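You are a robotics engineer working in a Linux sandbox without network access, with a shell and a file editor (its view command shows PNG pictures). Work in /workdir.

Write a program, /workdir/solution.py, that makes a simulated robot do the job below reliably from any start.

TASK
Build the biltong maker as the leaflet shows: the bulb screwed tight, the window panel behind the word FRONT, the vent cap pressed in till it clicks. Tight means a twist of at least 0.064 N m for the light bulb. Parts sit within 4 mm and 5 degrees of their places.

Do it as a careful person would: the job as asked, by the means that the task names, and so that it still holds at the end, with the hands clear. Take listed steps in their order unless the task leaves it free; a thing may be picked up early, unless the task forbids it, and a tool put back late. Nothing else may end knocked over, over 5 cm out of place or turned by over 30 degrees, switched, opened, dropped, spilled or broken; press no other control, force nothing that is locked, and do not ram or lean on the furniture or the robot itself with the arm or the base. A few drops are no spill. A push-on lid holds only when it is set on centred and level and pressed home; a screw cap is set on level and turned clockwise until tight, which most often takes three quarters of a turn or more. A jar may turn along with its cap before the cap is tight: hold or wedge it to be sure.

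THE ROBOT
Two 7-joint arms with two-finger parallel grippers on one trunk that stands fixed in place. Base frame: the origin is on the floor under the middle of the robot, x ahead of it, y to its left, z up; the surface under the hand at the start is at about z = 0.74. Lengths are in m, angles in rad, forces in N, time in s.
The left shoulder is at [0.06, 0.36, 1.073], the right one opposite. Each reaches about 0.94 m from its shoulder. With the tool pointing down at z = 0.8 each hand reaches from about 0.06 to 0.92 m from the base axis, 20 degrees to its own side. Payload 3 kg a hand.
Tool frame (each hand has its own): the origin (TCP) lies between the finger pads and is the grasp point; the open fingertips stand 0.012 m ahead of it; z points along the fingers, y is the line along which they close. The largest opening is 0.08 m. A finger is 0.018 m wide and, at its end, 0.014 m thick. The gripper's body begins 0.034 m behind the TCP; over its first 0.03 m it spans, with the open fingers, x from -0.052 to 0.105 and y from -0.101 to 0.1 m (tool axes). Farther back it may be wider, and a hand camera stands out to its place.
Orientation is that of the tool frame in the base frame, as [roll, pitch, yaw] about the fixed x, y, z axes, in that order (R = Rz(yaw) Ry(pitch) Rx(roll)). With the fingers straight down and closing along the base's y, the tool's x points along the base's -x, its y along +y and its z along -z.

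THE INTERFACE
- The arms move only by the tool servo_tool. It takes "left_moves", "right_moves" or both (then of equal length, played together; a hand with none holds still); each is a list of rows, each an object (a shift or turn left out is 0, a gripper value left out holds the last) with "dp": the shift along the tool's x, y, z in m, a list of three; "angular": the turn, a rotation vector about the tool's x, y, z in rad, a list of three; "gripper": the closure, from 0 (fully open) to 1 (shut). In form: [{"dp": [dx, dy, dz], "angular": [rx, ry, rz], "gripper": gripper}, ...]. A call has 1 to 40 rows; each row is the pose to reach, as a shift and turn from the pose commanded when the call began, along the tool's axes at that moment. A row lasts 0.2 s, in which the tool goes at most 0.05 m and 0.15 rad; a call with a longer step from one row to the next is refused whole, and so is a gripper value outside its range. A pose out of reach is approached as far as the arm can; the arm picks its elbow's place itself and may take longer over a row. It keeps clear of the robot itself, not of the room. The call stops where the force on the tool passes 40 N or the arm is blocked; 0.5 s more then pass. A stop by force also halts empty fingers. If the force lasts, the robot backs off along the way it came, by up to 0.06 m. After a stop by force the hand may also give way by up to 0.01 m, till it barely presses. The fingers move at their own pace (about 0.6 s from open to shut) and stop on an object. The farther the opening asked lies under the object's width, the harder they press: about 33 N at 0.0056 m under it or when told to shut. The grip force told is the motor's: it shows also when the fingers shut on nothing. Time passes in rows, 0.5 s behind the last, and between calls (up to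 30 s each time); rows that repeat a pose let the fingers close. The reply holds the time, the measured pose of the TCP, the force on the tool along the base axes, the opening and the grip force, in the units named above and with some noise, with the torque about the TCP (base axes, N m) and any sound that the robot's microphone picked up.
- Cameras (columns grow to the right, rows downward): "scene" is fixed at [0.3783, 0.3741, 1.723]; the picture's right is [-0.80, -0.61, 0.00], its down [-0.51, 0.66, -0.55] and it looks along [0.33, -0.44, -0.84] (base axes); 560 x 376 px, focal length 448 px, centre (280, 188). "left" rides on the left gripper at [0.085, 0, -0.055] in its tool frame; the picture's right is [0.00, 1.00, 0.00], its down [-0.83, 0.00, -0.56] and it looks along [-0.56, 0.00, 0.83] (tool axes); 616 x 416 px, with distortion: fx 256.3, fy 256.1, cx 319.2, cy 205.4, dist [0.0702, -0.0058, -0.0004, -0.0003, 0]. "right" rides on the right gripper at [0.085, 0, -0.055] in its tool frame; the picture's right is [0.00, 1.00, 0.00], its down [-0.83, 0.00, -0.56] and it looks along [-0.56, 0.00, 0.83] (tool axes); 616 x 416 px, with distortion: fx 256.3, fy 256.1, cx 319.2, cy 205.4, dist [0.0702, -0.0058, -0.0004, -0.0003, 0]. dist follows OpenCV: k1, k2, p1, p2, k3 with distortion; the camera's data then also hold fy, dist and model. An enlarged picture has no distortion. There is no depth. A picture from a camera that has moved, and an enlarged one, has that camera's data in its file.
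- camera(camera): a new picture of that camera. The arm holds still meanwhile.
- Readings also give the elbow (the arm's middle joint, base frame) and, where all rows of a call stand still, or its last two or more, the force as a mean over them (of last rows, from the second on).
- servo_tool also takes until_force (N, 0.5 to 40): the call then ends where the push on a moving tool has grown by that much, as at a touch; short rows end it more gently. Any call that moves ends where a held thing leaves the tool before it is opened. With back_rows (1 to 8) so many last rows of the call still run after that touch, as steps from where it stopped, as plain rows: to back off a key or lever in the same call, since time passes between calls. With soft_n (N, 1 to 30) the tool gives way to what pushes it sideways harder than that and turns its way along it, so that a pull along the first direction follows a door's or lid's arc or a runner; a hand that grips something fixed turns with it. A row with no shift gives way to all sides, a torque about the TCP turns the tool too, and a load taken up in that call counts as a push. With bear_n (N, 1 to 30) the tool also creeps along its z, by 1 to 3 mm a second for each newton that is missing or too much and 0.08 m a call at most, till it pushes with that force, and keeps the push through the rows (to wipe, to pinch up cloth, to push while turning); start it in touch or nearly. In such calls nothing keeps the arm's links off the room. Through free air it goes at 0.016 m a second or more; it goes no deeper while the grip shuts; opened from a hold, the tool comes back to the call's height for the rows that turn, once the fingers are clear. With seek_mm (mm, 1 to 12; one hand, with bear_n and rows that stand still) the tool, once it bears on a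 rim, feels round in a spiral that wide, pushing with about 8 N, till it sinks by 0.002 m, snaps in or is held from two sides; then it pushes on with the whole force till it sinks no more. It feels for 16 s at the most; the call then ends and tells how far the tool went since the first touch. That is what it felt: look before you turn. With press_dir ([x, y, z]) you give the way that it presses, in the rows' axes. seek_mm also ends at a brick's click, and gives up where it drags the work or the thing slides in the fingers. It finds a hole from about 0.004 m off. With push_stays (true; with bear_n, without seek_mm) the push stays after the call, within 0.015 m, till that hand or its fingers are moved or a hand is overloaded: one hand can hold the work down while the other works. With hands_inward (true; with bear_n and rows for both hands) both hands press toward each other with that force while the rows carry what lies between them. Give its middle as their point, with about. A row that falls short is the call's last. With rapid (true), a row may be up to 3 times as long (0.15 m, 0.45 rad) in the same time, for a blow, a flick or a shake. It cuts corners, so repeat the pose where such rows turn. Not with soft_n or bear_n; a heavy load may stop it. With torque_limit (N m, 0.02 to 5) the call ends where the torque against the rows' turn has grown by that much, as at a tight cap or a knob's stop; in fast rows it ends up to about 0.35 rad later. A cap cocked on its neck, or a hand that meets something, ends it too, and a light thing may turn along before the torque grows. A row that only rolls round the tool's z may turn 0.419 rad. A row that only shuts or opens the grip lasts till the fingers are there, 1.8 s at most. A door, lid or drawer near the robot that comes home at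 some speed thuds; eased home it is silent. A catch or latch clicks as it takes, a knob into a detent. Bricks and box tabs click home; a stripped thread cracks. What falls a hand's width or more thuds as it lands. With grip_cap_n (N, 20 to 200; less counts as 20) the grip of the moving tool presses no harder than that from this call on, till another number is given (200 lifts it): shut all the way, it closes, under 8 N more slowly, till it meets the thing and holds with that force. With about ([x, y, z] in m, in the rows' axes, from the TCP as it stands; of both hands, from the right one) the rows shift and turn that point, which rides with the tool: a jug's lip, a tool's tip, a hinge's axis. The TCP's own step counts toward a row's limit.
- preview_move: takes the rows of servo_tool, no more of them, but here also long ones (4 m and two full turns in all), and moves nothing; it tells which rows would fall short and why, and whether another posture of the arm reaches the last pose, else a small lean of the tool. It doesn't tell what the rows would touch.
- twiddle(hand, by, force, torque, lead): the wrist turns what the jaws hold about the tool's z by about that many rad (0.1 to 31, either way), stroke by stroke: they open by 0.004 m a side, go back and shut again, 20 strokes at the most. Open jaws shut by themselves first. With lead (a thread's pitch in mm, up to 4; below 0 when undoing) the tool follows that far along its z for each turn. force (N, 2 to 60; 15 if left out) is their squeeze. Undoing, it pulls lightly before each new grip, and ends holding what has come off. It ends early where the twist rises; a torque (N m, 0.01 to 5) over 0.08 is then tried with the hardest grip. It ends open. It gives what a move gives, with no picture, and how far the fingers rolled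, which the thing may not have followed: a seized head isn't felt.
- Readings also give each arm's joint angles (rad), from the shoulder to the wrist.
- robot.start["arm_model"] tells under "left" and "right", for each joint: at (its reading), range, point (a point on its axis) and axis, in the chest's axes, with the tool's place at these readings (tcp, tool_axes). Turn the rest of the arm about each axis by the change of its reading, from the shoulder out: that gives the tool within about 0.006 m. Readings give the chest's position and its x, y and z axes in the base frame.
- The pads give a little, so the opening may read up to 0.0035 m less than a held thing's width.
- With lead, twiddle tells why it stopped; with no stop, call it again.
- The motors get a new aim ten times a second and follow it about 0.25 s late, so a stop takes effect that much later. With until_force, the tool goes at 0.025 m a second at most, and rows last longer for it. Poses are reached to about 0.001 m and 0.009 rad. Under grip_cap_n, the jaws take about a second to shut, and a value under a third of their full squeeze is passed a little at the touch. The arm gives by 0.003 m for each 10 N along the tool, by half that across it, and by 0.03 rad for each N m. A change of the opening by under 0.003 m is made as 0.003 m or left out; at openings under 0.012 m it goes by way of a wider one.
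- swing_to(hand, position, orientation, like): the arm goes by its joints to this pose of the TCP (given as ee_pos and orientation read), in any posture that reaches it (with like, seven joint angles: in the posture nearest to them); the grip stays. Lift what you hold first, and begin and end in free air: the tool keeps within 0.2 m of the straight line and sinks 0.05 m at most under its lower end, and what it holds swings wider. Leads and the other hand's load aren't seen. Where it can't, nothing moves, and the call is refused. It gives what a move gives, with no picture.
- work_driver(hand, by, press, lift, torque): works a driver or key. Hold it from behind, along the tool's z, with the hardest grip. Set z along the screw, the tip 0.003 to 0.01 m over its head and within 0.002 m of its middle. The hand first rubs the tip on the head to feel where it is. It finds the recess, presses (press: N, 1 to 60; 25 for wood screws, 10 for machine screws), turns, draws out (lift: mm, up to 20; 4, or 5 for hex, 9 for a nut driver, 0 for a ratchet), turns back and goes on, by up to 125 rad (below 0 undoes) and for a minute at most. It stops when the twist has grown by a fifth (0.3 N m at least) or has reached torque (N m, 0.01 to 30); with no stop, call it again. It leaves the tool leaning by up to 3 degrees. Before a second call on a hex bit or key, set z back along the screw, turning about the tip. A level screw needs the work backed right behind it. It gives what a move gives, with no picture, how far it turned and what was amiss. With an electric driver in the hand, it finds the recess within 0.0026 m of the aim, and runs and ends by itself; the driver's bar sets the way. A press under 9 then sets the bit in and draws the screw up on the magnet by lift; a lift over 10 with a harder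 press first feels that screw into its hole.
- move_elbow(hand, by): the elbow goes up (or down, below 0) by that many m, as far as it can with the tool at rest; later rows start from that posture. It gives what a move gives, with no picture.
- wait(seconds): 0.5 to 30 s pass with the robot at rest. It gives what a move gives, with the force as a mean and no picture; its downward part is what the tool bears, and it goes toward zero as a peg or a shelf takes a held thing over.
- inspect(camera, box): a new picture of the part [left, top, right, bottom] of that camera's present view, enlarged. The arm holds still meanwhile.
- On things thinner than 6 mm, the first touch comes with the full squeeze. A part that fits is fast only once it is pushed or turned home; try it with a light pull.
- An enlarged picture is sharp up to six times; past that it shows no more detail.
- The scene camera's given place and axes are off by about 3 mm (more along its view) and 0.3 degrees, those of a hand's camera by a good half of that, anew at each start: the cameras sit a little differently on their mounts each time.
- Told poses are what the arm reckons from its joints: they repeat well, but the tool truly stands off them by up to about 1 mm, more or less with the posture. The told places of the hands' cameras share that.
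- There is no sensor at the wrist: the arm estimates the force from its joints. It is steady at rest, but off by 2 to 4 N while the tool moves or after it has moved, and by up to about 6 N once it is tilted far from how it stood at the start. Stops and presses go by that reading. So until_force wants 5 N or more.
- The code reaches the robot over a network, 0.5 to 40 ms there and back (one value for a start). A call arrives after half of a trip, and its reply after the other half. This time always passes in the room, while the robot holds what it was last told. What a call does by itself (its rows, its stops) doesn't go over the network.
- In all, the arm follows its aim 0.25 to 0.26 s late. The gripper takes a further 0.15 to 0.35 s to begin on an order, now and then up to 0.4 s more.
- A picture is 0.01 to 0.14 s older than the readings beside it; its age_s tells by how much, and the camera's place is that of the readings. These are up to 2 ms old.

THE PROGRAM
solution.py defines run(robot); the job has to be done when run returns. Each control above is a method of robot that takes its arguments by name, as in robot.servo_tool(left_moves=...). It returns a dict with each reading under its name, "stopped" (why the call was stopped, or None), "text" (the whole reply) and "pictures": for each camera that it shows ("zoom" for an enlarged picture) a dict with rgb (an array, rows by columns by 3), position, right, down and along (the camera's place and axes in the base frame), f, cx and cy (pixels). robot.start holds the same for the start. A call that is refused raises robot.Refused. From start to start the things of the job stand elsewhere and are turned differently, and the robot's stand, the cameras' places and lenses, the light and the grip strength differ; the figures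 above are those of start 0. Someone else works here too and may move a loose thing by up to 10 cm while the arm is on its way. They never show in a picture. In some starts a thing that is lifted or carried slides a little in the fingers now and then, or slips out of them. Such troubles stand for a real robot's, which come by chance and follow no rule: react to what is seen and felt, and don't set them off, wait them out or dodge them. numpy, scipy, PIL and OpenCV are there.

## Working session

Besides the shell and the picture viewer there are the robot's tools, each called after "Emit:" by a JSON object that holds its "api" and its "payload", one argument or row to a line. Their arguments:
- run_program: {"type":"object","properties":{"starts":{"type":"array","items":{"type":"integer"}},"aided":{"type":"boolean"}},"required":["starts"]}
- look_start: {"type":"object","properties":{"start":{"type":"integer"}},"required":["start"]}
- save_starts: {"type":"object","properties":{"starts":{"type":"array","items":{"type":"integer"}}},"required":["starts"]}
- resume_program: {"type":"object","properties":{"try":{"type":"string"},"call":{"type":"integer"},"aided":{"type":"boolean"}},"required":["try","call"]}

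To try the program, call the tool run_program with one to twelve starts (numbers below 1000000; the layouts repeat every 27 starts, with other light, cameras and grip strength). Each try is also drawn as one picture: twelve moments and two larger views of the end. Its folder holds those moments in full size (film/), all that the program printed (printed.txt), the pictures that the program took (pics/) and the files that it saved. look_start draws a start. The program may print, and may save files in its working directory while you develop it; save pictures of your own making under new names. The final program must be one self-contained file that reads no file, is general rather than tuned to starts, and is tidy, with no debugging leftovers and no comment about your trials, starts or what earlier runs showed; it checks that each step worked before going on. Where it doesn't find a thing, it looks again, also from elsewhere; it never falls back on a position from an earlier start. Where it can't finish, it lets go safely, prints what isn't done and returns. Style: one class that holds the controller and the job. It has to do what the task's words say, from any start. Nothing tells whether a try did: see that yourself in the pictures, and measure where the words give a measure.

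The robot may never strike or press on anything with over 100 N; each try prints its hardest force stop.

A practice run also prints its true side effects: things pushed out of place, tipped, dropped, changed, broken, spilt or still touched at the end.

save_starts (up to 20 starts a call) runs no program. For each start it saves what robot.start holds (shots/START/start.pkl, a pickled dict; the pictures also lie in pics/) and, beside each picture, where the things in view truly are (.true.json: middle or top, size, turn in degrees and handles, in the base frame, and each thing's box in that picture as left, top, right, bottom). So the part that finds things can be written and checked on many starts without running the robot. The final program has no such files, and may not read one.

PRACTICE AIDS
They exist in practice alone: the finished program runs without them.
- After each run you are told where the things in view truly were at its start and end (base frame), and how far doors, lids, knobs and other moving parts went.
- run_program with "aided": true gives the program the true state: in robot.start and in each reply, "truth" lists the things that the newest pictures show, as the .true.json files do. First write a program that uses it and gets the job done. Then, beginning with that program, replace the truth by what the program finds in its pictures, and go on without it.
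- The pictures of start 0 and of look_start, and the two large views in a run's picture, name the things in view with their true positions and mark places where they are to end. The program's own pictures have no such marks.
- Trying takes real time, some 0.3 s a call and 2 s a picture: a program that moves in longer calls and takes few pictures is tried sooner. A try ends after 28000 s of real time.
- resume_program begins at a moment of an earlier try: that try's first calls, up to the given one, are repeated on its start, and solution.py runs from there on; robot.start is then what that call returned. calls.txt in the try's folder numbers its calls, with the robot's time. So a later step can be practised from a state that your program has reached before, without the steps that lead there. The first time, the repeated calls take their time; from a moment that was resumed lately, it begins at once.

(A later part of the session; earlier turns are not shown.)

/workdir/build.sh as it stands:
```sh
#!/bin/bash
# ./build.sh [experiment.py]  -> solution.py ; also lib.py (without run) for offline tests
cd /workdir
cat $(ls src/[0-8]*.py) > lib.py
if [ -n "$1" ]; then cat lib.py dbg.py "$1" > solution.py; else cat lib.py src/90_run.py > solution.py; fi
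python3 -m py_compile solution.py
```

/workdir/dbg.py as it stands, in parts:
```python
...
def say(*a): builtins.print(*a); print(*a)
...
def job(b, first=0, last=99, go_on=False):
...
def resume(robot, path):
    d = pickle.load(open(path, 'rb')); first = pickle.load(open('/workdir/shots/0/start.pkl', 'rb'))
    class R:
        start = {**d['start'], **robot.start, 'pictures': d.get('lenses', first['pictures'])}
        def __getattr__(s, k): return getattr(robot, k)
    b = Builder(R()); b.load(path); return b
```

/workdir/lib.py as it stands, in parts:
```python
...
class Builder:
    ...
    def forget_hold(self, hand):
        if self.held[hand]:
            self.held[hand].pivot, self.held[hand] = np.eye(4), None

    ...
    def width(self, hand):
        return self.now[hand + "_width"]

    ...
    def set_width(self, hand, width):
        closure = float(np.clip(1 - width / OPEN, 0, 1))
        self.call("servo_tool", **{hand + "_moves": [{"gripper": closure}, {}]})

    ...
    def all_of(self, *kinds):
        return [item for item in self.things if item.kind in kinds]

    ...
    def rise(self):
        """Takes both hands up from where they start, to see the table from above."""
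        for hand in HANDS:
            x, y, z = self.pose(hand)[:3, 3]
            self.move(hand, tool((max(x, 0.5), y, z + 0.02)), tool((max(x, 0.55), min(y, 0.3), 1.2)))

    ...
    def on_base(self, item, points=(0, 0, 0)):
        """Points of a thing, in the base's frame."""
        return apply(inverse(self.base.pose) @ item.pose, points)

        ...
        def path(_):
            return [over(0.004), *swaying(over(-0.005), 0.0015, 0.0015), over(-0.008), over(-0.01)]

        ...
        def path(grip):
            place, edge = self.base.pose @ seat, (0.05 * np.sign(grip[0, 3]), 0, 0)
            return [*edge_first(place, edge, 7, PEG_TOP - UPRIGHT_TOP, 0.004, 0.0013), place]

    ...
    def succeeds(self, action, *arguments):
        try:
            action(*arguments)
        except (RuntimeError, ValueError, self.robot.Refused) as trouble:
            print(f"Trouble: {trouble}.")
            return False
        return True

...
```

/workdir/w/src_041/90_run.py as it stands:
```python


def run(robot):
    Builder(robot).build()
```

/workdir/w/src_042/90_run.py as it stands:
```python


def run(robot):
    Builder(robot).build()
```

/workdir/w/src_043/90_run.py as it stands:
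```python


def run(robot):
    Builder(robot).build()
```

```bash
cd /workdir && sleep 45; cut -c1-160 w/all_out.txt; diff <(sort -n w/all_043.txt | cut -c1-160) <(sort -n w/all.txt | cut -c1-160) | head -20; cat w/sim.py | head -80; grep -n "SEARCH\|TROUBLE\|====" runs/043_start124/log.txt | tail -12; ls runs/043_start124
```

```text
 0 [ 0.695 -0.12 ] ok calls 354 swings 18 t 689 cpu 67 {} ['room2>[0.52 0.24]']
 1 [0.745 0.03 ] ok calls 324 swings 18 t 625 cpu 62 {} ['room2>[ 0.64 -0.46]']
 2 [ 0.695 -0.12 ] ok calls 362 swings 16 t 694 cpu 81 {} ['room1>[ 0.58 -0.62]', 'room2>[ 0.58 -0.66]']
 3 [ 0.695 -0.12 ] ok calls 342 swings 15 t 654 cpu 69 {} ['room2>[ 0.62 -0.6 ]']
 4 [ 0.719 -0.07 ] ok calls 351 swings 9 t 680 cpu 68 {} ['room2>[ 0.58 -0.52]']
 5 [ 0.695 -0.12 ] ok calls 350 swings 14 t 667 cpu 78 {} ['room0>[ 0.58 -0.58]', 'room2>[ 0.58 -0.62]']
 6 [0.769 0.06 ] ok calls 363 swings 22 t 693 cpu 77 {} ['room1>[ 0.58 -0.2 ]', 'room2>[0.58 0.46]']
 7 [ 0.775 -0.104] ok calls 402 swings 19 t 748 cpu 84 {} ['room0>[0.58 0.14]', 'room1>[ 0.82 -0.36]', 'room2>[ 0.68 -0.62]']
 8 [ 0.695 -0.02 ] ok calls 317 swings 8 t 606 cpu 61 {} ['room2>[0.5  0.32]']
 9 [ 0.781 -0.108] ok calls 383 swings 16 t 721 cpu 79 {} ['room1>[ 0.58 -0.54]', 'room2>[ 0.72 -0.62]']
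10 [ 0.769 -0.138] ok calls 417 swings 36 t 754 cpu 96 {} ['room1>[ 0.68 -0.58]', 'room2>[ 0.68 -0.62]']
11 [0.765 0.056] ok calls 359 swings 23 t 696 cpu 79 {} ['room1>[0.58 0.46]', 'room2>[ 0.72 -0.42]']
12 [ 0.745 -0.02 ] ok calls 341 swings 25 t 658 cpu 68 {} ['room2>[ 0.62 -0.5 ]']
13 [ 0.745 -0.07 ] ok calls 344 swings 12 t 662 cpu 66 {} ['room2>[ 0.62 -0.54]']
14 [ 0.719 -0.02 ] ok calls 345 swings 14 t 649 cpu 61 {} ['room2>[0.52 0.34]']
15 [ 0.767 -0.148] ok calls 400 swings 25 t 755 cpu 85 {} ['room1>[ 0.68 -0.58]', 'room2>[ 0.68 -0.62]']
16 [ 0.745 -0.02 ] ok calls 341 swings 21 t 650 cpu 68 {} ['room2>[ 0.74 -0.5 ]']
17 [0.695 0.03 ] ok calls 328 swings 14 t 646 cpu 81 {} ['room2>[0.48 0.48]', 'lack r2 1', 'lack r2 1']
18 [ 0.745 -0.07 ] ok calls 339 swings 4 t 663 cpu 66 {} ['room2>[ 0.62 -0.56]']
19 [ 0.695 -0.02 ] ok calls 320 swings 14 t 605 cpu 58 {} ['room2>[ 0.62 -0.28]']
20 [ 0.695 -0.02 ] ok calls 322 swings 13 t 623 cpu 64 {} ['room2>[0.5  0.38]']
21 [ 0.745 -0.02 ] ok calls 364 swings 38 t 690 cpu 67 {} ['room2>[ 0.62 -0.54]']
22 [0.695 0.03 ] ok calls 336 swings 21 t 671 cpu 77 {} ['room2>[0.5  0.24]', 'lack r2 1', 'lack r2 4']
23 [ 0.745 -0.02 ] ok calls 352 swings 18 t 669 cpu 66 {} ['room2>[0.62 0.48]']
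24 [ 0.695 -0.12 ] ok calls 345 swings 24 t 647 cpu 69 {} ['room2>[0.48 0.24]']
25 [ 0.745 -0.02 ] ok calls 317 swings 10 t 606 cpu 62 {} ['room2>[ 0.62 -0.5 ]']
26 [ 0.745 -0.12 ] ok calls 360 swings 14 t 683 cpu 65 {} ['room2>[0.54 0.16]']
1,27c1,27
<  0 [ 0.695 -0.12 ] ok calls 354 swings 18 t 689 cpu 75 {} ['room2>[0.52 0.24]']
<  1 [0.745 0.03 ] ok calls 324 swings 18 t 625 cpu 69 {} ['room2>[ 0.64 -0.46]']
<  2 [ 0.695 -0.12 ] ok calls 362 swings 16 t 694 cpu 89 {} ['room1>[ 0.58 -0.62]', 'room2>[ 0.58 -0.66]']
<  3 [ 0.695 -0.12 ] ok calls 342 swings 15 t 654 cpu 73 {} ['room2>[ 0.62 -0.6 ]']
<  4 [ 0.719 -0.07 ] ok calls 351 swings 9 t 680 cpu 72 {} ['room2>[ 0.58 -0.52]']
<  5 [ 0.695 -0.12 ] ok calls 350 swings 14 t 667 cpu 81 {} ['room0>[ 0.58 -0.58]', 'room2>[ 0.58 -0.62]']
<  6 [0.769 0.06 ] ok calls 363 swings 22 t 693 cpu 80 {} ['room1>[ 0.58 -0.2 ]', 'room2>[0.58 0.46]']
<  7 [ 0.775 -0.104] ok calls 402 swings 19 t 748 cpu 89 {} ['room0>[0.58 0.14]', 'room1>[ 0.82 -0.36]', 'room2>[ 0.68 -0.62]']
<  8 [ 0.695 -0.02 ] ok calls 317 swings 8 t 606 cpu 63 {} ['room2>[0.5  0.32]']
<  9 [ 0.781 -0.108] ok calls 383 swings 16 t 721 cpu 82 {} ['room1>[ 0.58 -0.54]', 'room2>[ 0.72 -0.62]']
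< 10 [ 0.769 -0.138] ok calls 417 swings 36 t 754 cpu 98 {} ['room1>[ 0.68 -0.58]', 'room2>[ 0.68 -0.62]']
< 11 [0.765 0.056] ok calls 359 swings 23 t 696 cpu 74 {} ['room1>[0.58 0.46]', 'room2>[ 0.72 -0.42]']
< 12 [ 0.745 -0.02 ] ok calls 341 swings 25 t 658 cpu 66 {} ['room2>[ 0.62 -0.5 ]']
< 13 [ 0.745 -0.07 ] ok calls 344 swings 12 t 662 cpu 67 {} ['room2>[ 0.62 -0.54]']
< 14 [ 0.719 -0.02 ] ok calls 345 swings 14 t 649 cpu 63 {} ['room2>[0.52 0.34]']
< 15 [ 0.767 -0.148] ok calls 400 swings 25 t 755 cpu 93 {} ['room1>[ 0.68 -0.58]', 'room2>[ 0.68 -0.62]']
< 16 [ 0.745 -0.02 ] ok calls 341 swings 21 t 650 cpu 75 {} ['room2>[ 0.74 -0.5 ]']
< 17 [0.695 0.03 ] ok calls 328 swings 14 t 646 cpu 85 {} ['room2>[0.48 0.48]', 'lack r2 1', 'lack r2 1']
< 18 [ 0.745 -0.07 ] ok calls 339 swings 4 t 663 cpu 68 {} ['room2>[ 0.62 -0.56]']
"runs the real steps on a kinematic robot with perfect vision"
from dry import world,plan_view
from off import *
import off,time
off.plan_view=plan_view
off.fit=lambda *a,**k:None
_B=Builder.__mro__[1]
class Sim(_B):
    log=False
    def __init__(s,robot):
        super().__init__(robot);s.now['stopped']=None;s.calls=0;s.notes=[];s.swings=0;s.worst={};s.step=''
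    def say(s,*a):
        if s.log: builtins.print('   ',*a)
    def watch(s,h,postures):
        things=s.others(s.held[h])+s.room+s.arm(OTHER[h])
        g=min(clearance(p,b,things).min() for p,b in links_at(h,s.models[h],postures))
        if g<s.worst.get(s.step,(1,))[0]:
            names=[t.kind for t in s.others(s.held[h])]+['table','room','stand','HAND','WRIST','ARM']
            L=links_at(h,s.models[h],postures);c=min((clearance(p,b,[t]).min(),n,ln) for t,n in zip(things,names) for (p,b),ln in zip(L,('wrist','arm')))
            who=sys._getframe(4).f_code.co_name
            s.worst[s.step]=(g,f'{h[0]}.{c[2]}-{c[1]}@{who}',s.calls)
            if g<0: s.say('TIGHT',round(g*1e3),s.worst[s.step][1],np.round(tool_angles(h,linkage(s.models[h],postures[-1])[0]),2),np.round(tool_angles(OTHER[h],s.pose(OTHER[h])),2))
    def call(s,name,**a):
        s.calls+=1;n=s.now=dict(s.now);n['stopped']=None;s.sounds.append('heard: snap')
        if name=='servo_tool':
            for h in HANDS:
                rows=a.get(h+'_moves')
                if not rows: continue
                A=s.pose(h);P=[A];prev=np.eye(4)
                assert len(rows)<=40
                for r in rows:
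                    D=twist(np.r_[r.get('dp',[0,0,0]),r.get('angular',[0,0,0])]);e=untwist(inverse(prev)@D);prev=D
                    assert np.linalg.norm(e[:3])<=0.05 and np.linalg.norm(e[3:])<=0.15,e
                    P.append(A@D)
                    if 'gripper' in r: n[h+'_width']=max(0.08*(1-r['gripper']),s.target if r['gripper']==1 else 0)
                m=s.models[h];Q=joints_along(m,s.joints(h),np.array(P))[0];s.watch(h,Q)
                T=linkage(m,Q[-1])[0]@inverse(linkage(m,Q[0])[0])@A
                err=untwist(inverse(P[-1])@T)
                if np.linalg.norm(err[:3])<.003 and np.linalg.norm(err[3:])<.02: T=P[-1]
                else: s.notes.append(f'short {s.step} {h} {mm(inverse(P[-1])@T)}')
                n[h+'_joint angles']=Q[-1].tolist();n[h+'_ee_pos']=T[:3,3].tolist();n[h+'_orientation']=Rotation.from_matrix(T[:3,:3]).as_euler('xyz').tolist()
                n['t']+=.2*len(rows)+.5
        elif name=='swing_to':
            h=a['hand'];s.swings+=1;s.watch(h,[np.array(a['like'])]);n[h+'_joint angles']=a['like'];n['t']+=1.5;s.say('swing',h,round(swivel_of(s.models[h],s.joints(h))))
        elif name=='twiddle': n['stopped']='the twist at the wrist rose to the torque asked for'
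        for h,i in s.held.items():
            if i: i.pose=s.pose(h)@inverse(i.pivot)
        return n
    def look(s,hand,*a,**k): s.calls+=1;return SimpleNamespace(camera=s.pose(hand)@CAMERA)
    def fit_held(s,hand,views,*anchors): s.refit(views,(s.held[hand],0),*anchors)
    def insert(s,*a): super().insert(*a);return True
    def refit(s,views,*loose,**k):
        for i,_ in loose: i.quality=.6;i.spread=np.zeros(6)
        return True
    def grasp(s,hand,item,grip,*a,**k):
        s.target=HANDLING[item.kind].width-.001;return super().grasp(hand,item,grip,*a,**k)
    def go(s,hand,goal,things):
        s.say('go',hand,np.round(tool_angles(hand,s.pose(hand)),2),'->',np.round(tool_angles(hand,goal),2));t=time.process_time()
        super().go(hand,goal,things);sw=swivel_of(s.models[hand],s.joints(hand));s.say('   sw',round(sw),np.round(s.joints(hand),2),'cpu',round(time.process_time()-t,1))
    def best_swing(s,hand,path,*a):
        r=super().best_swing(hand,path,*a)
        if r[0]>.003: s.say('  best_swing',hand,len(path),np.round(r[:2],3),np.round(s.joints(hand),2),'miss',round(joints_along(s.models[hand],r[2][-1],path)[1],3),np.round(tool_angles(hand,path[-1]),2))
        return r
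    def route(s,hand,goal,things,*a):
        r=super().route(hand,goal,things,*a)
        if r[0]>0 and a and a[1]>100: s.notes.append(f'lack {s.step} {r[0]*1e3:.0f}')
        if r[0]>0 and a and a[1]:
            path=s.path_to(hand,*r[1]);m=s.margins(hand,path,s.width(hand),things,s.held[hand])
            s.say('  route lack',round(r[0],3),np.round(r[1][1:-1],2).tolist(),*[np.round(v[::3]*1e3).astype(int) for v in m])
        return r
    def vantage(s,*a,**k):
        r=super().vantage(*a,**k);s.say('vantage cost',round(r[1],2));return r
    def lay_aside(s,rod,*a):
        super().lay_aside(rod,*a);s.notes.append(f"{s.step}>{np.round(rod.pose[:2,3],2)}")
    def plan(s,*a,**k):
        p=super().plan(*a,**k);g=lambda G:np.round(np.r_[G[:3,3]*1e3,tool_angles('right',G)[3:]]).astype(int).tolist();s.say('PLAN',a[0].kind,round(p.cost,2),p.giver,g(p.first),p.hand,g(p.grip));return p
    def release(s,hand,*a):
        item=s.held[hand]
        if item and item.seats: item.pose=shift(z=(s.base.pose@item.seats[0])[2,3]-item.pose[2,3])@item.pose;P=item.pose
        super().release(hand,*a)
324:  [369] SEARCH 1 cap
328:  [374] SEARCH 2 cap
330:TROUBLE [374] the cap is nowhere to be seen
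338:  [386] SEARCH 3 cap
342:  [391] SEARCH 4 cap
344:TROUBLE [391] the cap is nowhere to be seen
352:  [403] SEARCH 5 cap
356:  [408] SEARCH 6 cap
358:TROUBLE [408] the cap is nowhere to be seen
366:  [420] SEARCH 7 cap
370:  [425] SEARCH 8 cap
372:TROUBLE [425] the cap is nowhere to be seen
calls.txt
fail1.pkl
fail2.pkl
fail3.pkl
fail4.pkl
fail5.pkl
film
film.png
fits
log.txt
pics
printed.txt
s0.pkl
s1.pkl
s10.pkl
s11.pkl
s12.pkl
s13.pkl
s14.pkl
s15.pkl
s16.pkl
s2.pkl
s3.pkl
s4.pkl
s5.pkl
s6.pkl
s7.pkl
s8.pkl
s9.pkl
search1.pkl
search1v.pkl
search2.pkl
search2v.pkl
search3.pkl
search3v.pkl
search4.pkl
search4v.pkl
search5.pkl
search5v.pkl
search6.pkl
search6v.pkl
search7.pkl
search7v.pkl
search8.pkl
search8v.pkl
solution.py
truth.txt
```

```bash
cd /workdir && sed -n 308,326p runs/043_start124/log.txt | cut -c1-200; sed -n 358,366p runs/043_start124/calls.txt | cut -c1-150; tail -3 runs/043_start124/truth.txt
```

```text
  File "solution.py", line 1190, in move
    return self.follow(hand, path_through(stops, step, ease=True), **options)
           ~~~~~~~~~~~^^^^^^^^^^^^^^^^^^^^^^^^^^^^^^^^^^^^^^^^^^^^^^^^^^^^^^^
  File "solution.py", line 1181, in follow
    self.call("servo_tool", **{hand + "_moves": rows}, **options)
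    ~~~~~~~~~^^^^^^^^^^^^^^^^^^^^^^^^^^^^^^^^^^^^^^^^^^^^^^^^^^^^
  File "solution.py", line 2207, in call
    try: r = super().call(name, **a)
             ~~~~~~~~~~~~^^^^^^^^^^^

  [358] t=890 go left [ 0.6   0.27  1.23  0.    0.   -8.  ] elbow y 0.34 sw 1 cpu 0.1
  [360] t=893 go right [ 0.6  -0.4   1.23  0.    0.   -8.  ] elbow y -0.37 sw -0 cpu 0.0
  [362] t=896 go right [ 0.62 -0.1   1.23  0.    0.   -8.  ] elbow y -0.29 sw 2 cpu 0.1
  [364] t=900 go right [ 0.52 -0.45  1.2   0.    0.   -0.  ] elbow y -0.38 sw 3 cpu 0.1
  [365] t=902 go left [  0.47  -0.02   1.16   0.     0.   -19.  ] elbow y 0.28 sw -0 cpu 0.0
  [368] t=907 go left [ 0.45 -0.04  0.97 15.    0.   20.  ] elbow y 0.27 sw -1 cpu 0.1
  [369] SEARCH 1 cap
  [369] follow_up False cap [ 0.5394 -0.0196  1.0709] ypr [0.4  0.22 0.09] q 0.52 moved [0. 0. 0.]mm [-0. -0.  0.]deg
  [370] t=914 go right [ 0.52 -0.3   1.23  0.    0.   -8.  ] elbow y -0.36 sw 0 cpu 0.0
358 890.5 s servo_tool
359 890.5 s inspect
360 892.9 s servo_tool
361 892.9 s inspect
362 895.5 s servo_tool
363 895.5 s inspect
364 899.5 s servo_tool
365 902.3 s servo_tool
366 902.3 s inspect
[342] hanging rod [0.71, -0.018, 0.971] yaw -90.0 tilt 9
[342] vented lid [0.744, -0.019, 0.995] yaw -90.0 tilt 0
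[359] vent cap [0.572, -0.047, 0.756] yaw 28.0 tilt 180
```

```bash
cd /workdir && cat > e19.py <<'EOF'
RUN,F,K='043_start124','fail2',17
def run(robot):
    b=resume(robot,f'/workdir/runs/{RUN}/{F}.pkl')
    cap=b.all_of('cap')[0]
    b.succeeds(b.find_again,cap)
    job(b,K)
EOF
grep -n "TROUBLE" runs/043_start124/log.txt; ./build.sh e19.py
```

```text
284:TROUBLE [356] the cap slipped out of the fingers
330:TROUBLE [374] the cap is nowhere to be seen
344:TROUBLE [391] the cap is nowhere to be seen
358:TROUBLE [408] the cap is nowhere to be seen
372:TROUBLE [425] the cap is nowhere to be seen
```

Emit:
{"api": "resume_program", "payload": {
  "try": "043_start124",
  "call": 374,
  "aided": true
}}

```text
start 124: the program ran to its end; ended at 1069 s after 60 calls; force stops 0; side effects: none; picture: runs/044_start124/film.png
truly, at the start (base frame, m): back panel middle [0.774, 0.39, 0.866], turned -16.0 degrees; window panel middle [0.744, 0.29, 0.866], turned -16.0 degrees; gauze panel middle [0.761, 0.345, 0.865], turned -16.0 degrees; gauze panel middle [0.731, 0.246, 0.865], turned -16.0 degrees; drip pan middle [0.593, -0.365, 0.749], turned -79.0 degrees; hanging rod middle [0.535, -0.015, 0.76], turned -91.0 degrees; hanging rod middle [0.57, -0.016, 0.76], turned -91.0 degrees; hanging rod middle [0.605, -0.016, 0.76], turned -91.0 degrees; vented lid middle [0.798, -0.3, 0.758], turned -102.0 degrees; light bulb middle [0.541, 0.139, 0.78], turned -99.0 degrees; vent cap middle [0.599, -0.161, 0.752], turned -88.0 degrees; bulb stand middle [0.541, 0.139, 0.752], turned -99.0 degrees; panel holder middle [0.751, 0.312, 0.758], turned -106.0 degrees; rod rest middle [0.57, -0.016, 0.75], turned -91.0 degrees; grooved base middle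 [0.745, -0.02, 0.804], turned -90.0 degrees
truly, at the end (base frame, m): back panel middle [0.812, -0.02, 0.869], turned -90.0 degrees; window panel middle [0.677, -0.021, 0.869], turned -90.0 degrees; gauze panel middle [0.745, 0.082, 0.87], turned -180.0 degrees; gauze panel middle [0.745, -0.122, 0.87], turned 0.0 degrees; drip pan middle [0.745, -0.018, 0.867], turned -90.0 degrees; hanging rod middle [0.71, -0.02, 0.971], turned -90.0 degrees; hanging rod middle [0.746, -0.021, 0.971], turned -90.0 degrees; hanging rod middle [0.78, -0.02, 0.971], turned -90.0 degrees; vented lid middle [0.745, -0.02, 0.995], turned -90.0 degrees; light bulb middle [0.745, -0.02, 0.815], turned -96.0 degrees; vent cap middle [0.745, -0.02, 1.015], turned 89.0 degrees
failed: [] calls 434 t 1069
```

View /workdir/runs/044_start124/film.png

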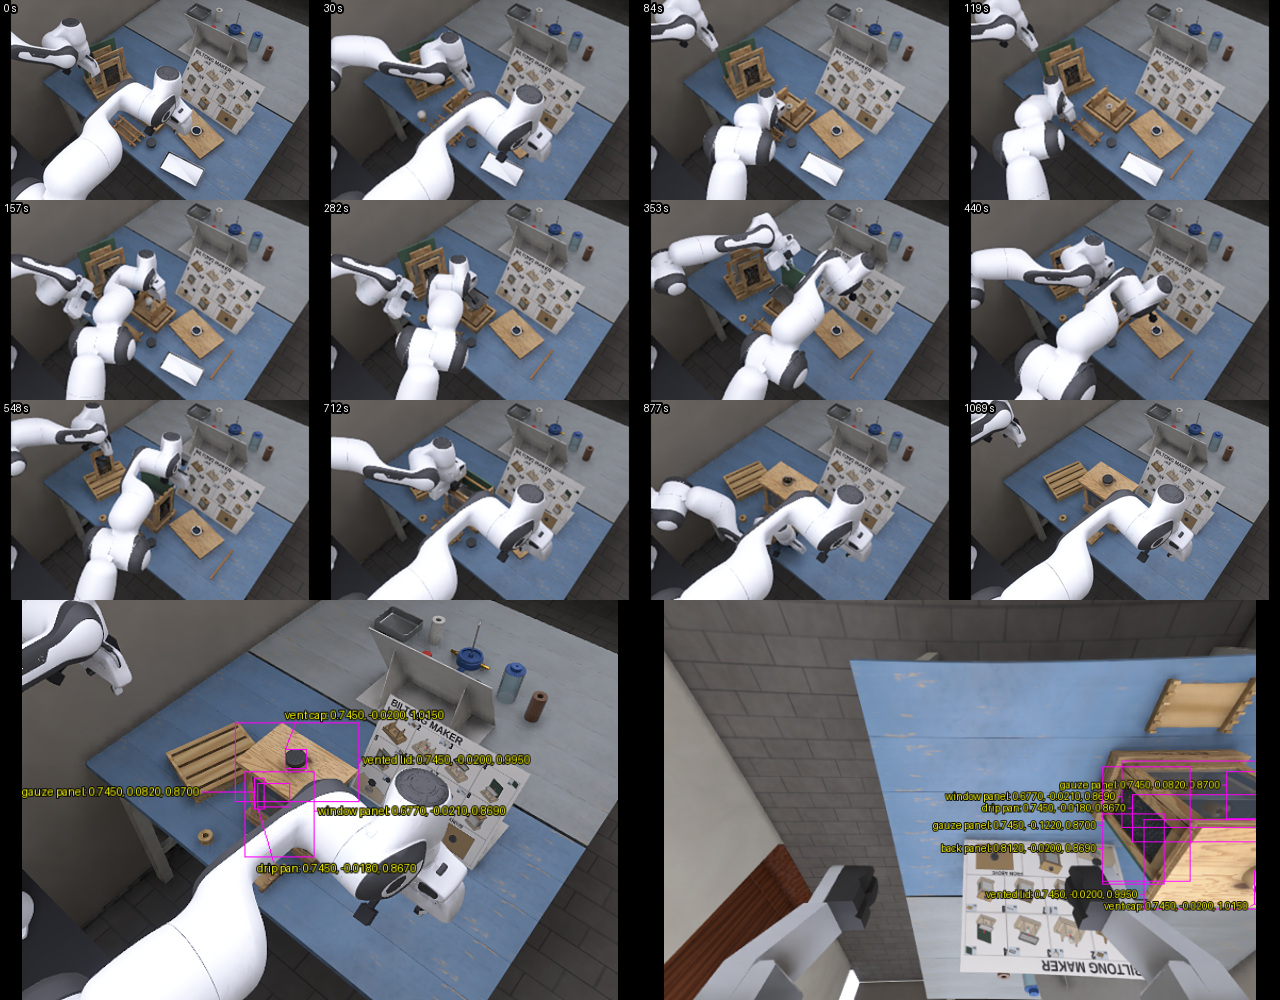

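```bash
cd /workdir && grep -v "go \|fit[0-9]" runs/044_start124/log.txt | cut -c1-180 | head -40
```

```text
  [386] SEARCH 1 cap
  [386] follow_up True cap [ 0.5711 -0.0464  0.7675] ypr [ -0.01   0.15 179.96] q 0.52 moved [  32.7  -27.5 -303.3]mm [179.87  -0.65   0.1 ]deg
PLAN cap cost 2.09 left [0, 0, 5, -60, 0, 165] -> right [0, 0, 19, 30, 0, -15] spin 120 cpu 8.5
  [394] GRIP cap w 0.0502 f 31.3
  [404] GRIP cap w 0.0502 f 31.2
  [419] SIGHT cap ok q 0.56 slid [-1.9 -0.8 -0.6]mm [-1.18  0.33 -0.31]deg
  [421] insert -> True [ 0.8 -0.6 -1.5]mm [-0.12 -0.06  0.38]deg
CONFIRM cap True [-0.4  0.5 -1.3]mm [0.31 0.47 0.42]deg q 0.49
==== s17 call 425 t=1043
==== cap
   [429] servo_tool right: STOP=stopped in row 8 (right hand): the force on the tool changed by as much as  F=[3.3, 2.1, 2.1] w=0.0 []
   [430] servo_tool right: STOP=None F=[1.0, 1.3, 30.5] w=0.0 ['heard: snap']
==== s18 call 432 t=1060
==== press
failed: [] calls 434 t 1069
```

```bash
cd /workdir && cat > e20.py <<'EOF'
_B2 = Builder
class Builder(_B2):
    "lets the bulb go once, somewhere on the way, to try the recovery"
    def grasp(self, hand, item, *a):
        super().grasp(hand, item, *a)
        self.fuse = None
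        if item.kind == 'bulb' and not getattr(item, 'tested', False):
            item.tested = True; self.fuse = int(self.rng.integers(14, 34))
    def follow(self, hand, path, **k):
        if self.held[hand] and getattr(self, 'fuse', None) is not None:
            if self.fuse <= len(path):
                n, self.fuse, item = self.fuse, None, self.held[hand]
                super().follow(hand, path[:n], **k); w = self.width(hand)
                say(f'LET GO [{self.calls}]', item.kind, np.round(self.on_base(item), 3))
                self.forget_hold(hand); self.set_width(hand, w + 0.016); raise RuntimeError('let go')
            self.fuse -= len(path)
        return super().follow(hand, path, **k)
def run(robot):
    b=Builder(robot); b.rng=np.random.default_rng(int(robot.start['pictures']['scene']['rgb'].sum())); b.rise(); job(b, 0, 0); job(b, 6, 7)
EOF
./build.sh e20.py
```

```text
(no output)
```

Emit:
{"api": "run_program", "payload": {
  "starts": [55,62,68,73,77,80],
  "aided": true
}}

```text
start 55: the program ran to its end; ended at 243 s after 102 calls; force stops 0; side effects: none; picture: runs/045_start55/film.png
truly, at the start (base frame, m): back panel middle [0.765, 0.362, 0.866], turned -2.0 degrees; window panel middle [0.762, 0.258, 0.866], turned -2.0 degrees; gauze panel middle [0.764, 0.316, 0.865], turned -2.0 degrees; gauze panel middle [0.76, 0.212, 0.865], turned -2.0 degrees; drip pan middle [0.582, -0.277, 0.749], turned -98.0 degrees; hanging rod middle [0.536, 0.043, 0.76], turned -98.0 degrees; hanging rod middle [0.571, 0.039, 0.76], turned -98.0 degrees; hanging rod middle [0.605, 0.034, 0.76], turned -98.0 degrees; vented lid middle [0.779, -0.286, 0.758], turned -91.0 degrees; light bulb middle [0.566, 0.241,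 0.78], turned -103.0 degrees; vent cap middle [0.565, -0.12, 0.752], turned -70.0 degrees; bulb stand middle [0.566, 0.241, 0.752], turned -103.0 degrees; panel holder middle [0.763, 0.281, 0.758], turned -92.0 degrees; rod rest middle [0.57, 0.039, 0.75], turned -98.0 degrees
truly, at the end (base frame, m): back panel middle [0.765, 0.362, 0.866], turned -2.0 degrees; window panel middle [0.762, 0.258, 0.866], turned -2.0 degrees; gauze panel middle [0.764, 0.316, 0.865], turned -2.0 degrees; gauze panel middle [0.76, 0.212, 0.865], turned -2.0 degrees; drip pan middle [0.582, -0.277, 0.749], turned -98.0 degrees; hanging rod middle [0.536, 0.043, 0.76], turned -98.0 degrees; hanging rod middle [0.571, 0.039, 0.76], turned -98.0 degrees; hanging rod middle [0.605, 0.034, 0.76], turned -98.0 degrees; vented lid middle [0.779, -0.286, 0.758], turned -91.0 degrees; light bulb middle [0.74, 0.024, 0.819], turned -97.0 degrees; vent cap middle [0.565, -0.12, 0.752], turned -70.0 degrees
LET GO [36] bulb [ 0.001 -0.     0.148]
TROUBLE [37] let go
TROUBLE [55] the bulb is nowhere to be seen
TROUBLE [70] the bulb is nowhere to be seen
TROUBLE [85] the bulb is nowhere to be seen
TROUBLE [100] the bulb is nowhere to be seen
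FAILED bulb
failed: ['bulb'] calls 102 t 243

start 62: the program ran to its end; ended at 247 s after 83 calls; force stops 0; side effects: none; picture: runs/045_start62/film.png
truly, at the start (base frame, m): back panel middle [0.744, 0.334, 0.866], turned 18.0 degrees; window panel middle [0.776, 0.235, 0.866], turned 18.0 degrees; gauze panel middle [0.758, 0.29, 0.865], turned 18.0 degrees; gauze panel middle [0.79, 0.191, 0.865], turned 18.0 degrees; drip pan middle [0.57, -0.315, 0.749], turned -94.0 degrees; hanging rod middle [0.509, -0.02, 0.76], turned -91.0 degrees; hanging rod middle [0.464, -0.001, 0.746], turned 87.0 degrees; hanging rod middle [0.579, -0.021, 0.76], turned -91.0 degrees; vented lid middle [0.752, -0.305, 0.758], turned -98.0 degrees; light bulb middle [0.522, 0.159, 0.78], turned -88.0 degrees; vent cap middle [0.49, -0.17, 0.752], turned -87.0 degrees; rod rest middle [0.544, -0.021, 0.75], turned -91.0 degrees; grooved base middle [0.695, -0.02, 0.804], turned -90.0 degrees; bulb stand middle [0.522, 0.159, 0.752], turned -88.0 degrees; panel holder middle [0.769, 0.256, 0.758], turned -72.0 degrees
truly, at the end (base frame, m): back panel middle [0.744, 0.334, 0.866], turned 18.0 degrees; window panel middle [0.776, 0.235, 0.866], turned 18.0 degrees; gauze panel middle [0.758, 0.29, 0.865], turned 18.0 degrees; gauze panel middle [0.79, 0.191, 0.865], turned 18.0 degrees; drip pan middle [0.57, -0.315, 0.749], turned -94.0 degrees; hanging rod middle [0.509, -0.02, 0.76], turned -91.0 degrees; hanging rod middle [0.464, -0.001, 0.746], turned 87.0 degrees; hanging rod middle [0.579, -0.021, 0.76], turned -91.0 degrees; vented lid middle [0.752, -0.305, 0.758], turned -98.0 degrees; light bulb middle [0.693, -0.02, 0.815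], turned -88.0 degrees; vent cap middle [0.49, -0.17, 0.752], turned -87.0 degrees; grooved base middle [0.693, -0.02, 0.804], turned -90.0 degrees; rod rest middle [0.544, -0.021, 0.75], turned -91.0 degrees; bulb stand middle [0.522, 0.159, 0.752], turned -88.0 degrees; panel holder middle [0.769, 0.256, 0.758], turned -72.0 degrees; leaflet middle [0.993, -0.168, 0.873], turned -86.0 degrees
LET GO [34] bulb [-0.169  0.143  0.072]
TROUBLE [35] let go

start 68: the program ran to its end; ended at 227 s after 84 calls; force stops 0; side effects: none; picture: runs/045_start68/film.png
truly, at the start (base frame, m): back panel middle [0.801, 0.381, 0.866], turned -23.0 degrees; window panel middle [0.761, 0.285, 0.866], turned -23.0 degrees; gauze panel middle [0.783, 0.339, 0.865], turned -23.0 degrees; gauze panel middle [0.743, 0.243, 0.865], turned -23.0 degrees; drip pan middle [0.563, -0.334, 0.749], turned -86.0 degrees; hanging rod middle [0.496, -0.02, 0.76], turned -90.0 degrees; hanging rod middle [0.531, -0.02, 0.76], turned -90.0 degrees; hanging rod middle [0.586, 0.012, 0.746], turned -89.0 degrees; vented lid middle [0.731, -0.352, 0.758], turned 90.0 degrees; light bulb middle [0.534, 0.179, 0.78], turned -64.0 degrees; vent cap middle [0.525, -0.176, 0.752], turned -103.0 degrees; bulb stand middle [0.534, 0.179, 0.752], turned -64.0 degrees; panel holder middle [0.77, 0.306, 0.758], turned -113.0 degrees; rod rest middle [0.53, -0.02, 0.75], turned -90.0 degrees; grooved base middle [0.695, -0.02, 0.804], turned -90.0 degrees
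truly, at the end (base frame, m): back panel middle [0.801, 0.381, 0.866], turned -23.0 degrees; window panel middle [0.761, 0.285, 0.866], turned -23.0 degrees; gauze panel middle [0.783, 0.339, 0.865], turned -23.0 degrees; gauze panel middle [0.743, 0.243, 0.865], turned -23.0 degrees; drip pan middle [0.563, -0.334, 0.749], turned -86.0 degrees; hanging rod middle [0.496, -0.02, 0.76], turned -90.0 degrees; hanging rod middle [0.53, -0.02, 0.76], turned -90.0 degrees; hanging rod middle [0.586, 0.012, 0.746], turned -89.0 degrees; vented lid middle [0.731, -0.352, 0.758], turned 90.0 degrees; light bulb middle [0.574, 0.014, 0.769], turned -113.0 degrees; vent cap middle [0.525, -0.176, 0.752], turned -103.0 degrees
LET GO [34] bulb [-0.155  0.02   0.14 ]
TROUBLE [35] let go
TROUBLE [49] there is no way to get the bulb to its place
TROUBLE [60] there is no way to get the bulb to its place
TROUBLE [71] there is no way to get the bulb to its place
TROUBLE [82] there is no way to get the bulb to its place
FAILED bulb
failed: ['bulb'] calls 84 t 226

start 73: the program ran to its end; ended at 342 s after 143 calls; force stops 1, the hardest at 46 N; side effects: none; picture: runs/045_start73/film.png
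truly, at the start (base frame, m): back panel middle [0.662, 0.39, 0.866], turned -10.0 degrees; window panel middle [0.644, 0.288, 0.866], turned -10.0 degrees; gauze panel middle [0.654, 0.344, 0.865], turned -10.0 degrees; gauze panel middle [0.636, 0.242, 0.865], turned -10.0 degrees; drip pan middle [0.521, -0.327, 0.749], turned -95.0 degrees; hanging rod middle [0.483, -0.015, 0.76], turned -92.0 degrees; hanging rod middle [0.518, -0.016, 0.76], turned -92.0 degrees; hanging rod middle [0.553, -0.017, 0.76], turned -92.0 degrees; vented lid middle [0.742, -0.353, 0.758], turned -91.0 degrees; light bulb middle [0.534, 0.145, 0.78], turned -76.0 degrees; vent cap middle [0.499, -0.173, 0.752], turned -80.0 degrees; bulb stand middle [0.534, 0.145, 0.752], turned -76.0 degrees; panel holder middle [0.648, 0.31, 0.758], turned -100.0 degrees; grooved base middle [0.695, -0.02, 0.804], turned -90.0 degrees; rod rest middle [0.517, -0.016, 0.75], turned -92.0 degrees
truly, at the end (base frame, m): back panel middle [0.662, 0.39, 0.866], turned -10.0 degrees; window panel middle [0.644, 0.288, 0.866], turned -10.0 degrees; gauze panel middle [0.654, 0.344, 0.865], turned -10.0 degrees; gauze panel middle [0.636, 0.242, 0.865], turned -10.0 degrees; drip pan middle [0.521, -0.327, 0.749], turned -95.0 degrees; hanging rod middle [0.483, -0.015, 0.76], turned -92.0 degrees; hanging rod middle [0.518, -0.016, 0.76], turned -92.0 degrees; hanging rod middle [0.553, -0.017, 0.76], turned -92.0 degrees; vented lid middle [0.742, -0.353, 0.758], turned -91.0 degrees; light bulb middle [0.505, 0.057, 0.774], turned -46.0 degrees; vent cap middle [0.499, -0.173, 0.752], turned -80.0 degrees; bulb stand middle [0.534, 0.145, 0.752], turned -76.0 degrees; rod rest middle [0.518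, -0.016, 0.75], turned -92.0 degrees; grooved base middle [0.695, -0.02, 0.804], turned -90.0 degrees; panel holder middle [0.648, 0.31, 0.758], turned -100.0 degrees
LET GO [35] bulb [-0.158  0.092  0.096]
TROUBLE [36] let go
TROUBLE [87] the left hand finds no place to look from
TROUBLE [114] the right hand was stopped on its way
TROUBLE [126] the right hand was stopped on its way
TROUBLE [135] the right hand was stopped on its way
TROUBLE [137] the right hand was stopped on its way
FAILED bulb
TROUBLE [143] the right hand was stopped on its way
failed: ['bulb'] calls 143 t 342

start 77: the program ran to its end; ended at 242 s after 86 calls; force stops 0; side effects: none; picture: runs/045_start77/film.png
truly, at the start (base frame, m): back panel middle [0.767, 0.32, 0.866], turned -8.0 degrees; window panel middle [0.753, 0.217, 0.866], turned -8.0 degrees; gauze panel middle [0.761, 0.274, 0.865], turned -8.0 degrees; gauze panel middle [0.746, 0.171, 0.865], turned -8.0 degrees; drip pan middle [0.591, -0.36, 0.749], turned -74.0 degrees; hanging rod middle [0.532, -0.008, 0.76], turned -87.0 degrees; hanging rod middle [0.567, -0.006, 0.76], turned -87.0 degrees; hanging rod middle [0.602, -0.004, 0.76], turned -87.0 degrees; vented lid middle [0.79, -0.439, 0.758], turned -80.0 degrees; light bulb middle [0.552, 0.193, 0.78], turned -80.0 degrees; vent cap middle [0.655, -0.194, 0.752], turned -102.0 degrees; panel holder middle [0.756, 0.239, 0.758], turned -98.0 degrees; bulb stand middle [0.552, 0.193, 0.752], turned -80.0 degrees; grooved base middle [0.745, -0.02, 0.804], turned -90.0 degrees; rod rest middle [0.566, -0.006, 0.75], turned -87.0 degrees
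truly, at the end (base frame, m): back panel middle [0.767, 0.32, 0.866], turned -8.0 degrees; window panel middle [0.753, 0.217, 0.866], turned -8.0 degrees; gauze panel middle [0.761, 0.274, 0.865], turned -8.0 degrees; gauze panel middle [0.746, 0.171, 0.865], turned -8.0 degrees; drip pan middle [0.591, -0.36, 0.749], turned -74.0 degrees; hanging rod middle [0.532, -0.008, 0.76], turned -87.0 degrees; hanging rod middle [0.567, -0.006, 0.76], turned -87.0 degrees; hanging rod middle [0.602, -0.004, 0.76], turned -87.0 degrees; vented lid middle [0.79, -0.439, 0.758], turned -80.0 degrees; light bulb middle [0.661, -0.012, 0.791], turned -78.0 degrees; vent cap middle [0.655, -0.194, 0.752], turned -102.0 degrees
LET GO [36] bulb [-0.021  0.     0.148]
TROUBLE [37] let go
TROUBLE [51] there is no way to get the bulb to its place
TROUBLE [62] there is no way to get the bulb to its place
TROUBLE [73] there is no way to get the bulb to its place
TROUBLE [84] there is no way to get the bulb to its place
FAILED bulb
failed: ['bulb'] calls 86 t 242

start 80: the program ran to its end; ended at 243 s after 87 calls; force stops 0; side effects: none; picture: runs/045_start80/film.png
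truly, at the start (base frame, m): back panel middle [0.838, 0.216, 0.866], turned -7.0 degrees; window panel middle [0.825, 0.112, 0.866], turned -7.0 degrees; gauze panel middle [0.832, 0.17, 0.865], turned -7.0 degrees; gauze panel middle [0.82, 0.066, 0.865], turned -7.0 degrees; drip pan middle [0.607, -0.464, 0.749], turned -20.0 degrees; hanging rod middle [0.53, -0.11, 0.76], turned -89.0 degrees; hanging rod middle [0.565, -0.109, 0.76], turned -89.0 degrees; hanging rod middle [0.6, -0.108, 0.76], turned -89.0 degrees; vented lid middle [0.824, -0.448, 0.758], turned -89.0 degrees; light bulb middle [0.589, 0.107, 0.78], turned -72.0 degrees; vent cap middle [0.632, -0.329, 0.752], turned -88.0 degrees; bulb stand middle [0.589, 0.107, 0.752], turned -72.0 degrees; rod rest middle [0.564, -0.109, 0.75], turned -89.0 degrees; grooved base middle [0.745, -0.12, 0.804], turned -90.0 degrees; panel holder middle [0.828, 0.135, 0.758], turned -97.0 degrees
truly, at the end (base frame, m): back panel middle [0.838, 0.216, 0.866], turned -7.0 degrees; window panel middle [0.825, 0.112, 0.866], turned -7.0 degrees; gauze panel middle [0.832, 0.17, 0.865], turned -7.0 degrees; gauze panel middle [0.82, 0.066, 0.865], turned -7.0 degrees; drip pan middle [0.607, -0.464, 0.749], turned -20.0 degrees; hanging rod middle [0.53, -0.11, 0.76], turned -89.0 degrees; hanging rod middle [0.565, -0.109, 0.76], turned -89.0 degrees; hanging rod middle [0.599, -0.109, 0.76], turned -89.0 degrees; vented lid middle [0.824, -0.448, 0.758], turned -89.0 degrees; light bulb middle [0.632, -0.137, 0.757], turned -42.0 degrees; vent cap middle [0.632, -0.329, 0.752], turned -88.0 degrees
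LET GO [36] bulb [-0.104 -0.     0.147]
TROUBLE [37] let go
TROUBLE [51] there is no way to get the bulb to its place
TROUBLE [62] there is no way to get the bulb to its place
TROUBLE [73] there is no way to get the bulb to its place
TROUBLE [84] there is no way to get the bulb to its place
FAILED bulb
failed: ['bulb'] calls 87 t 243
```

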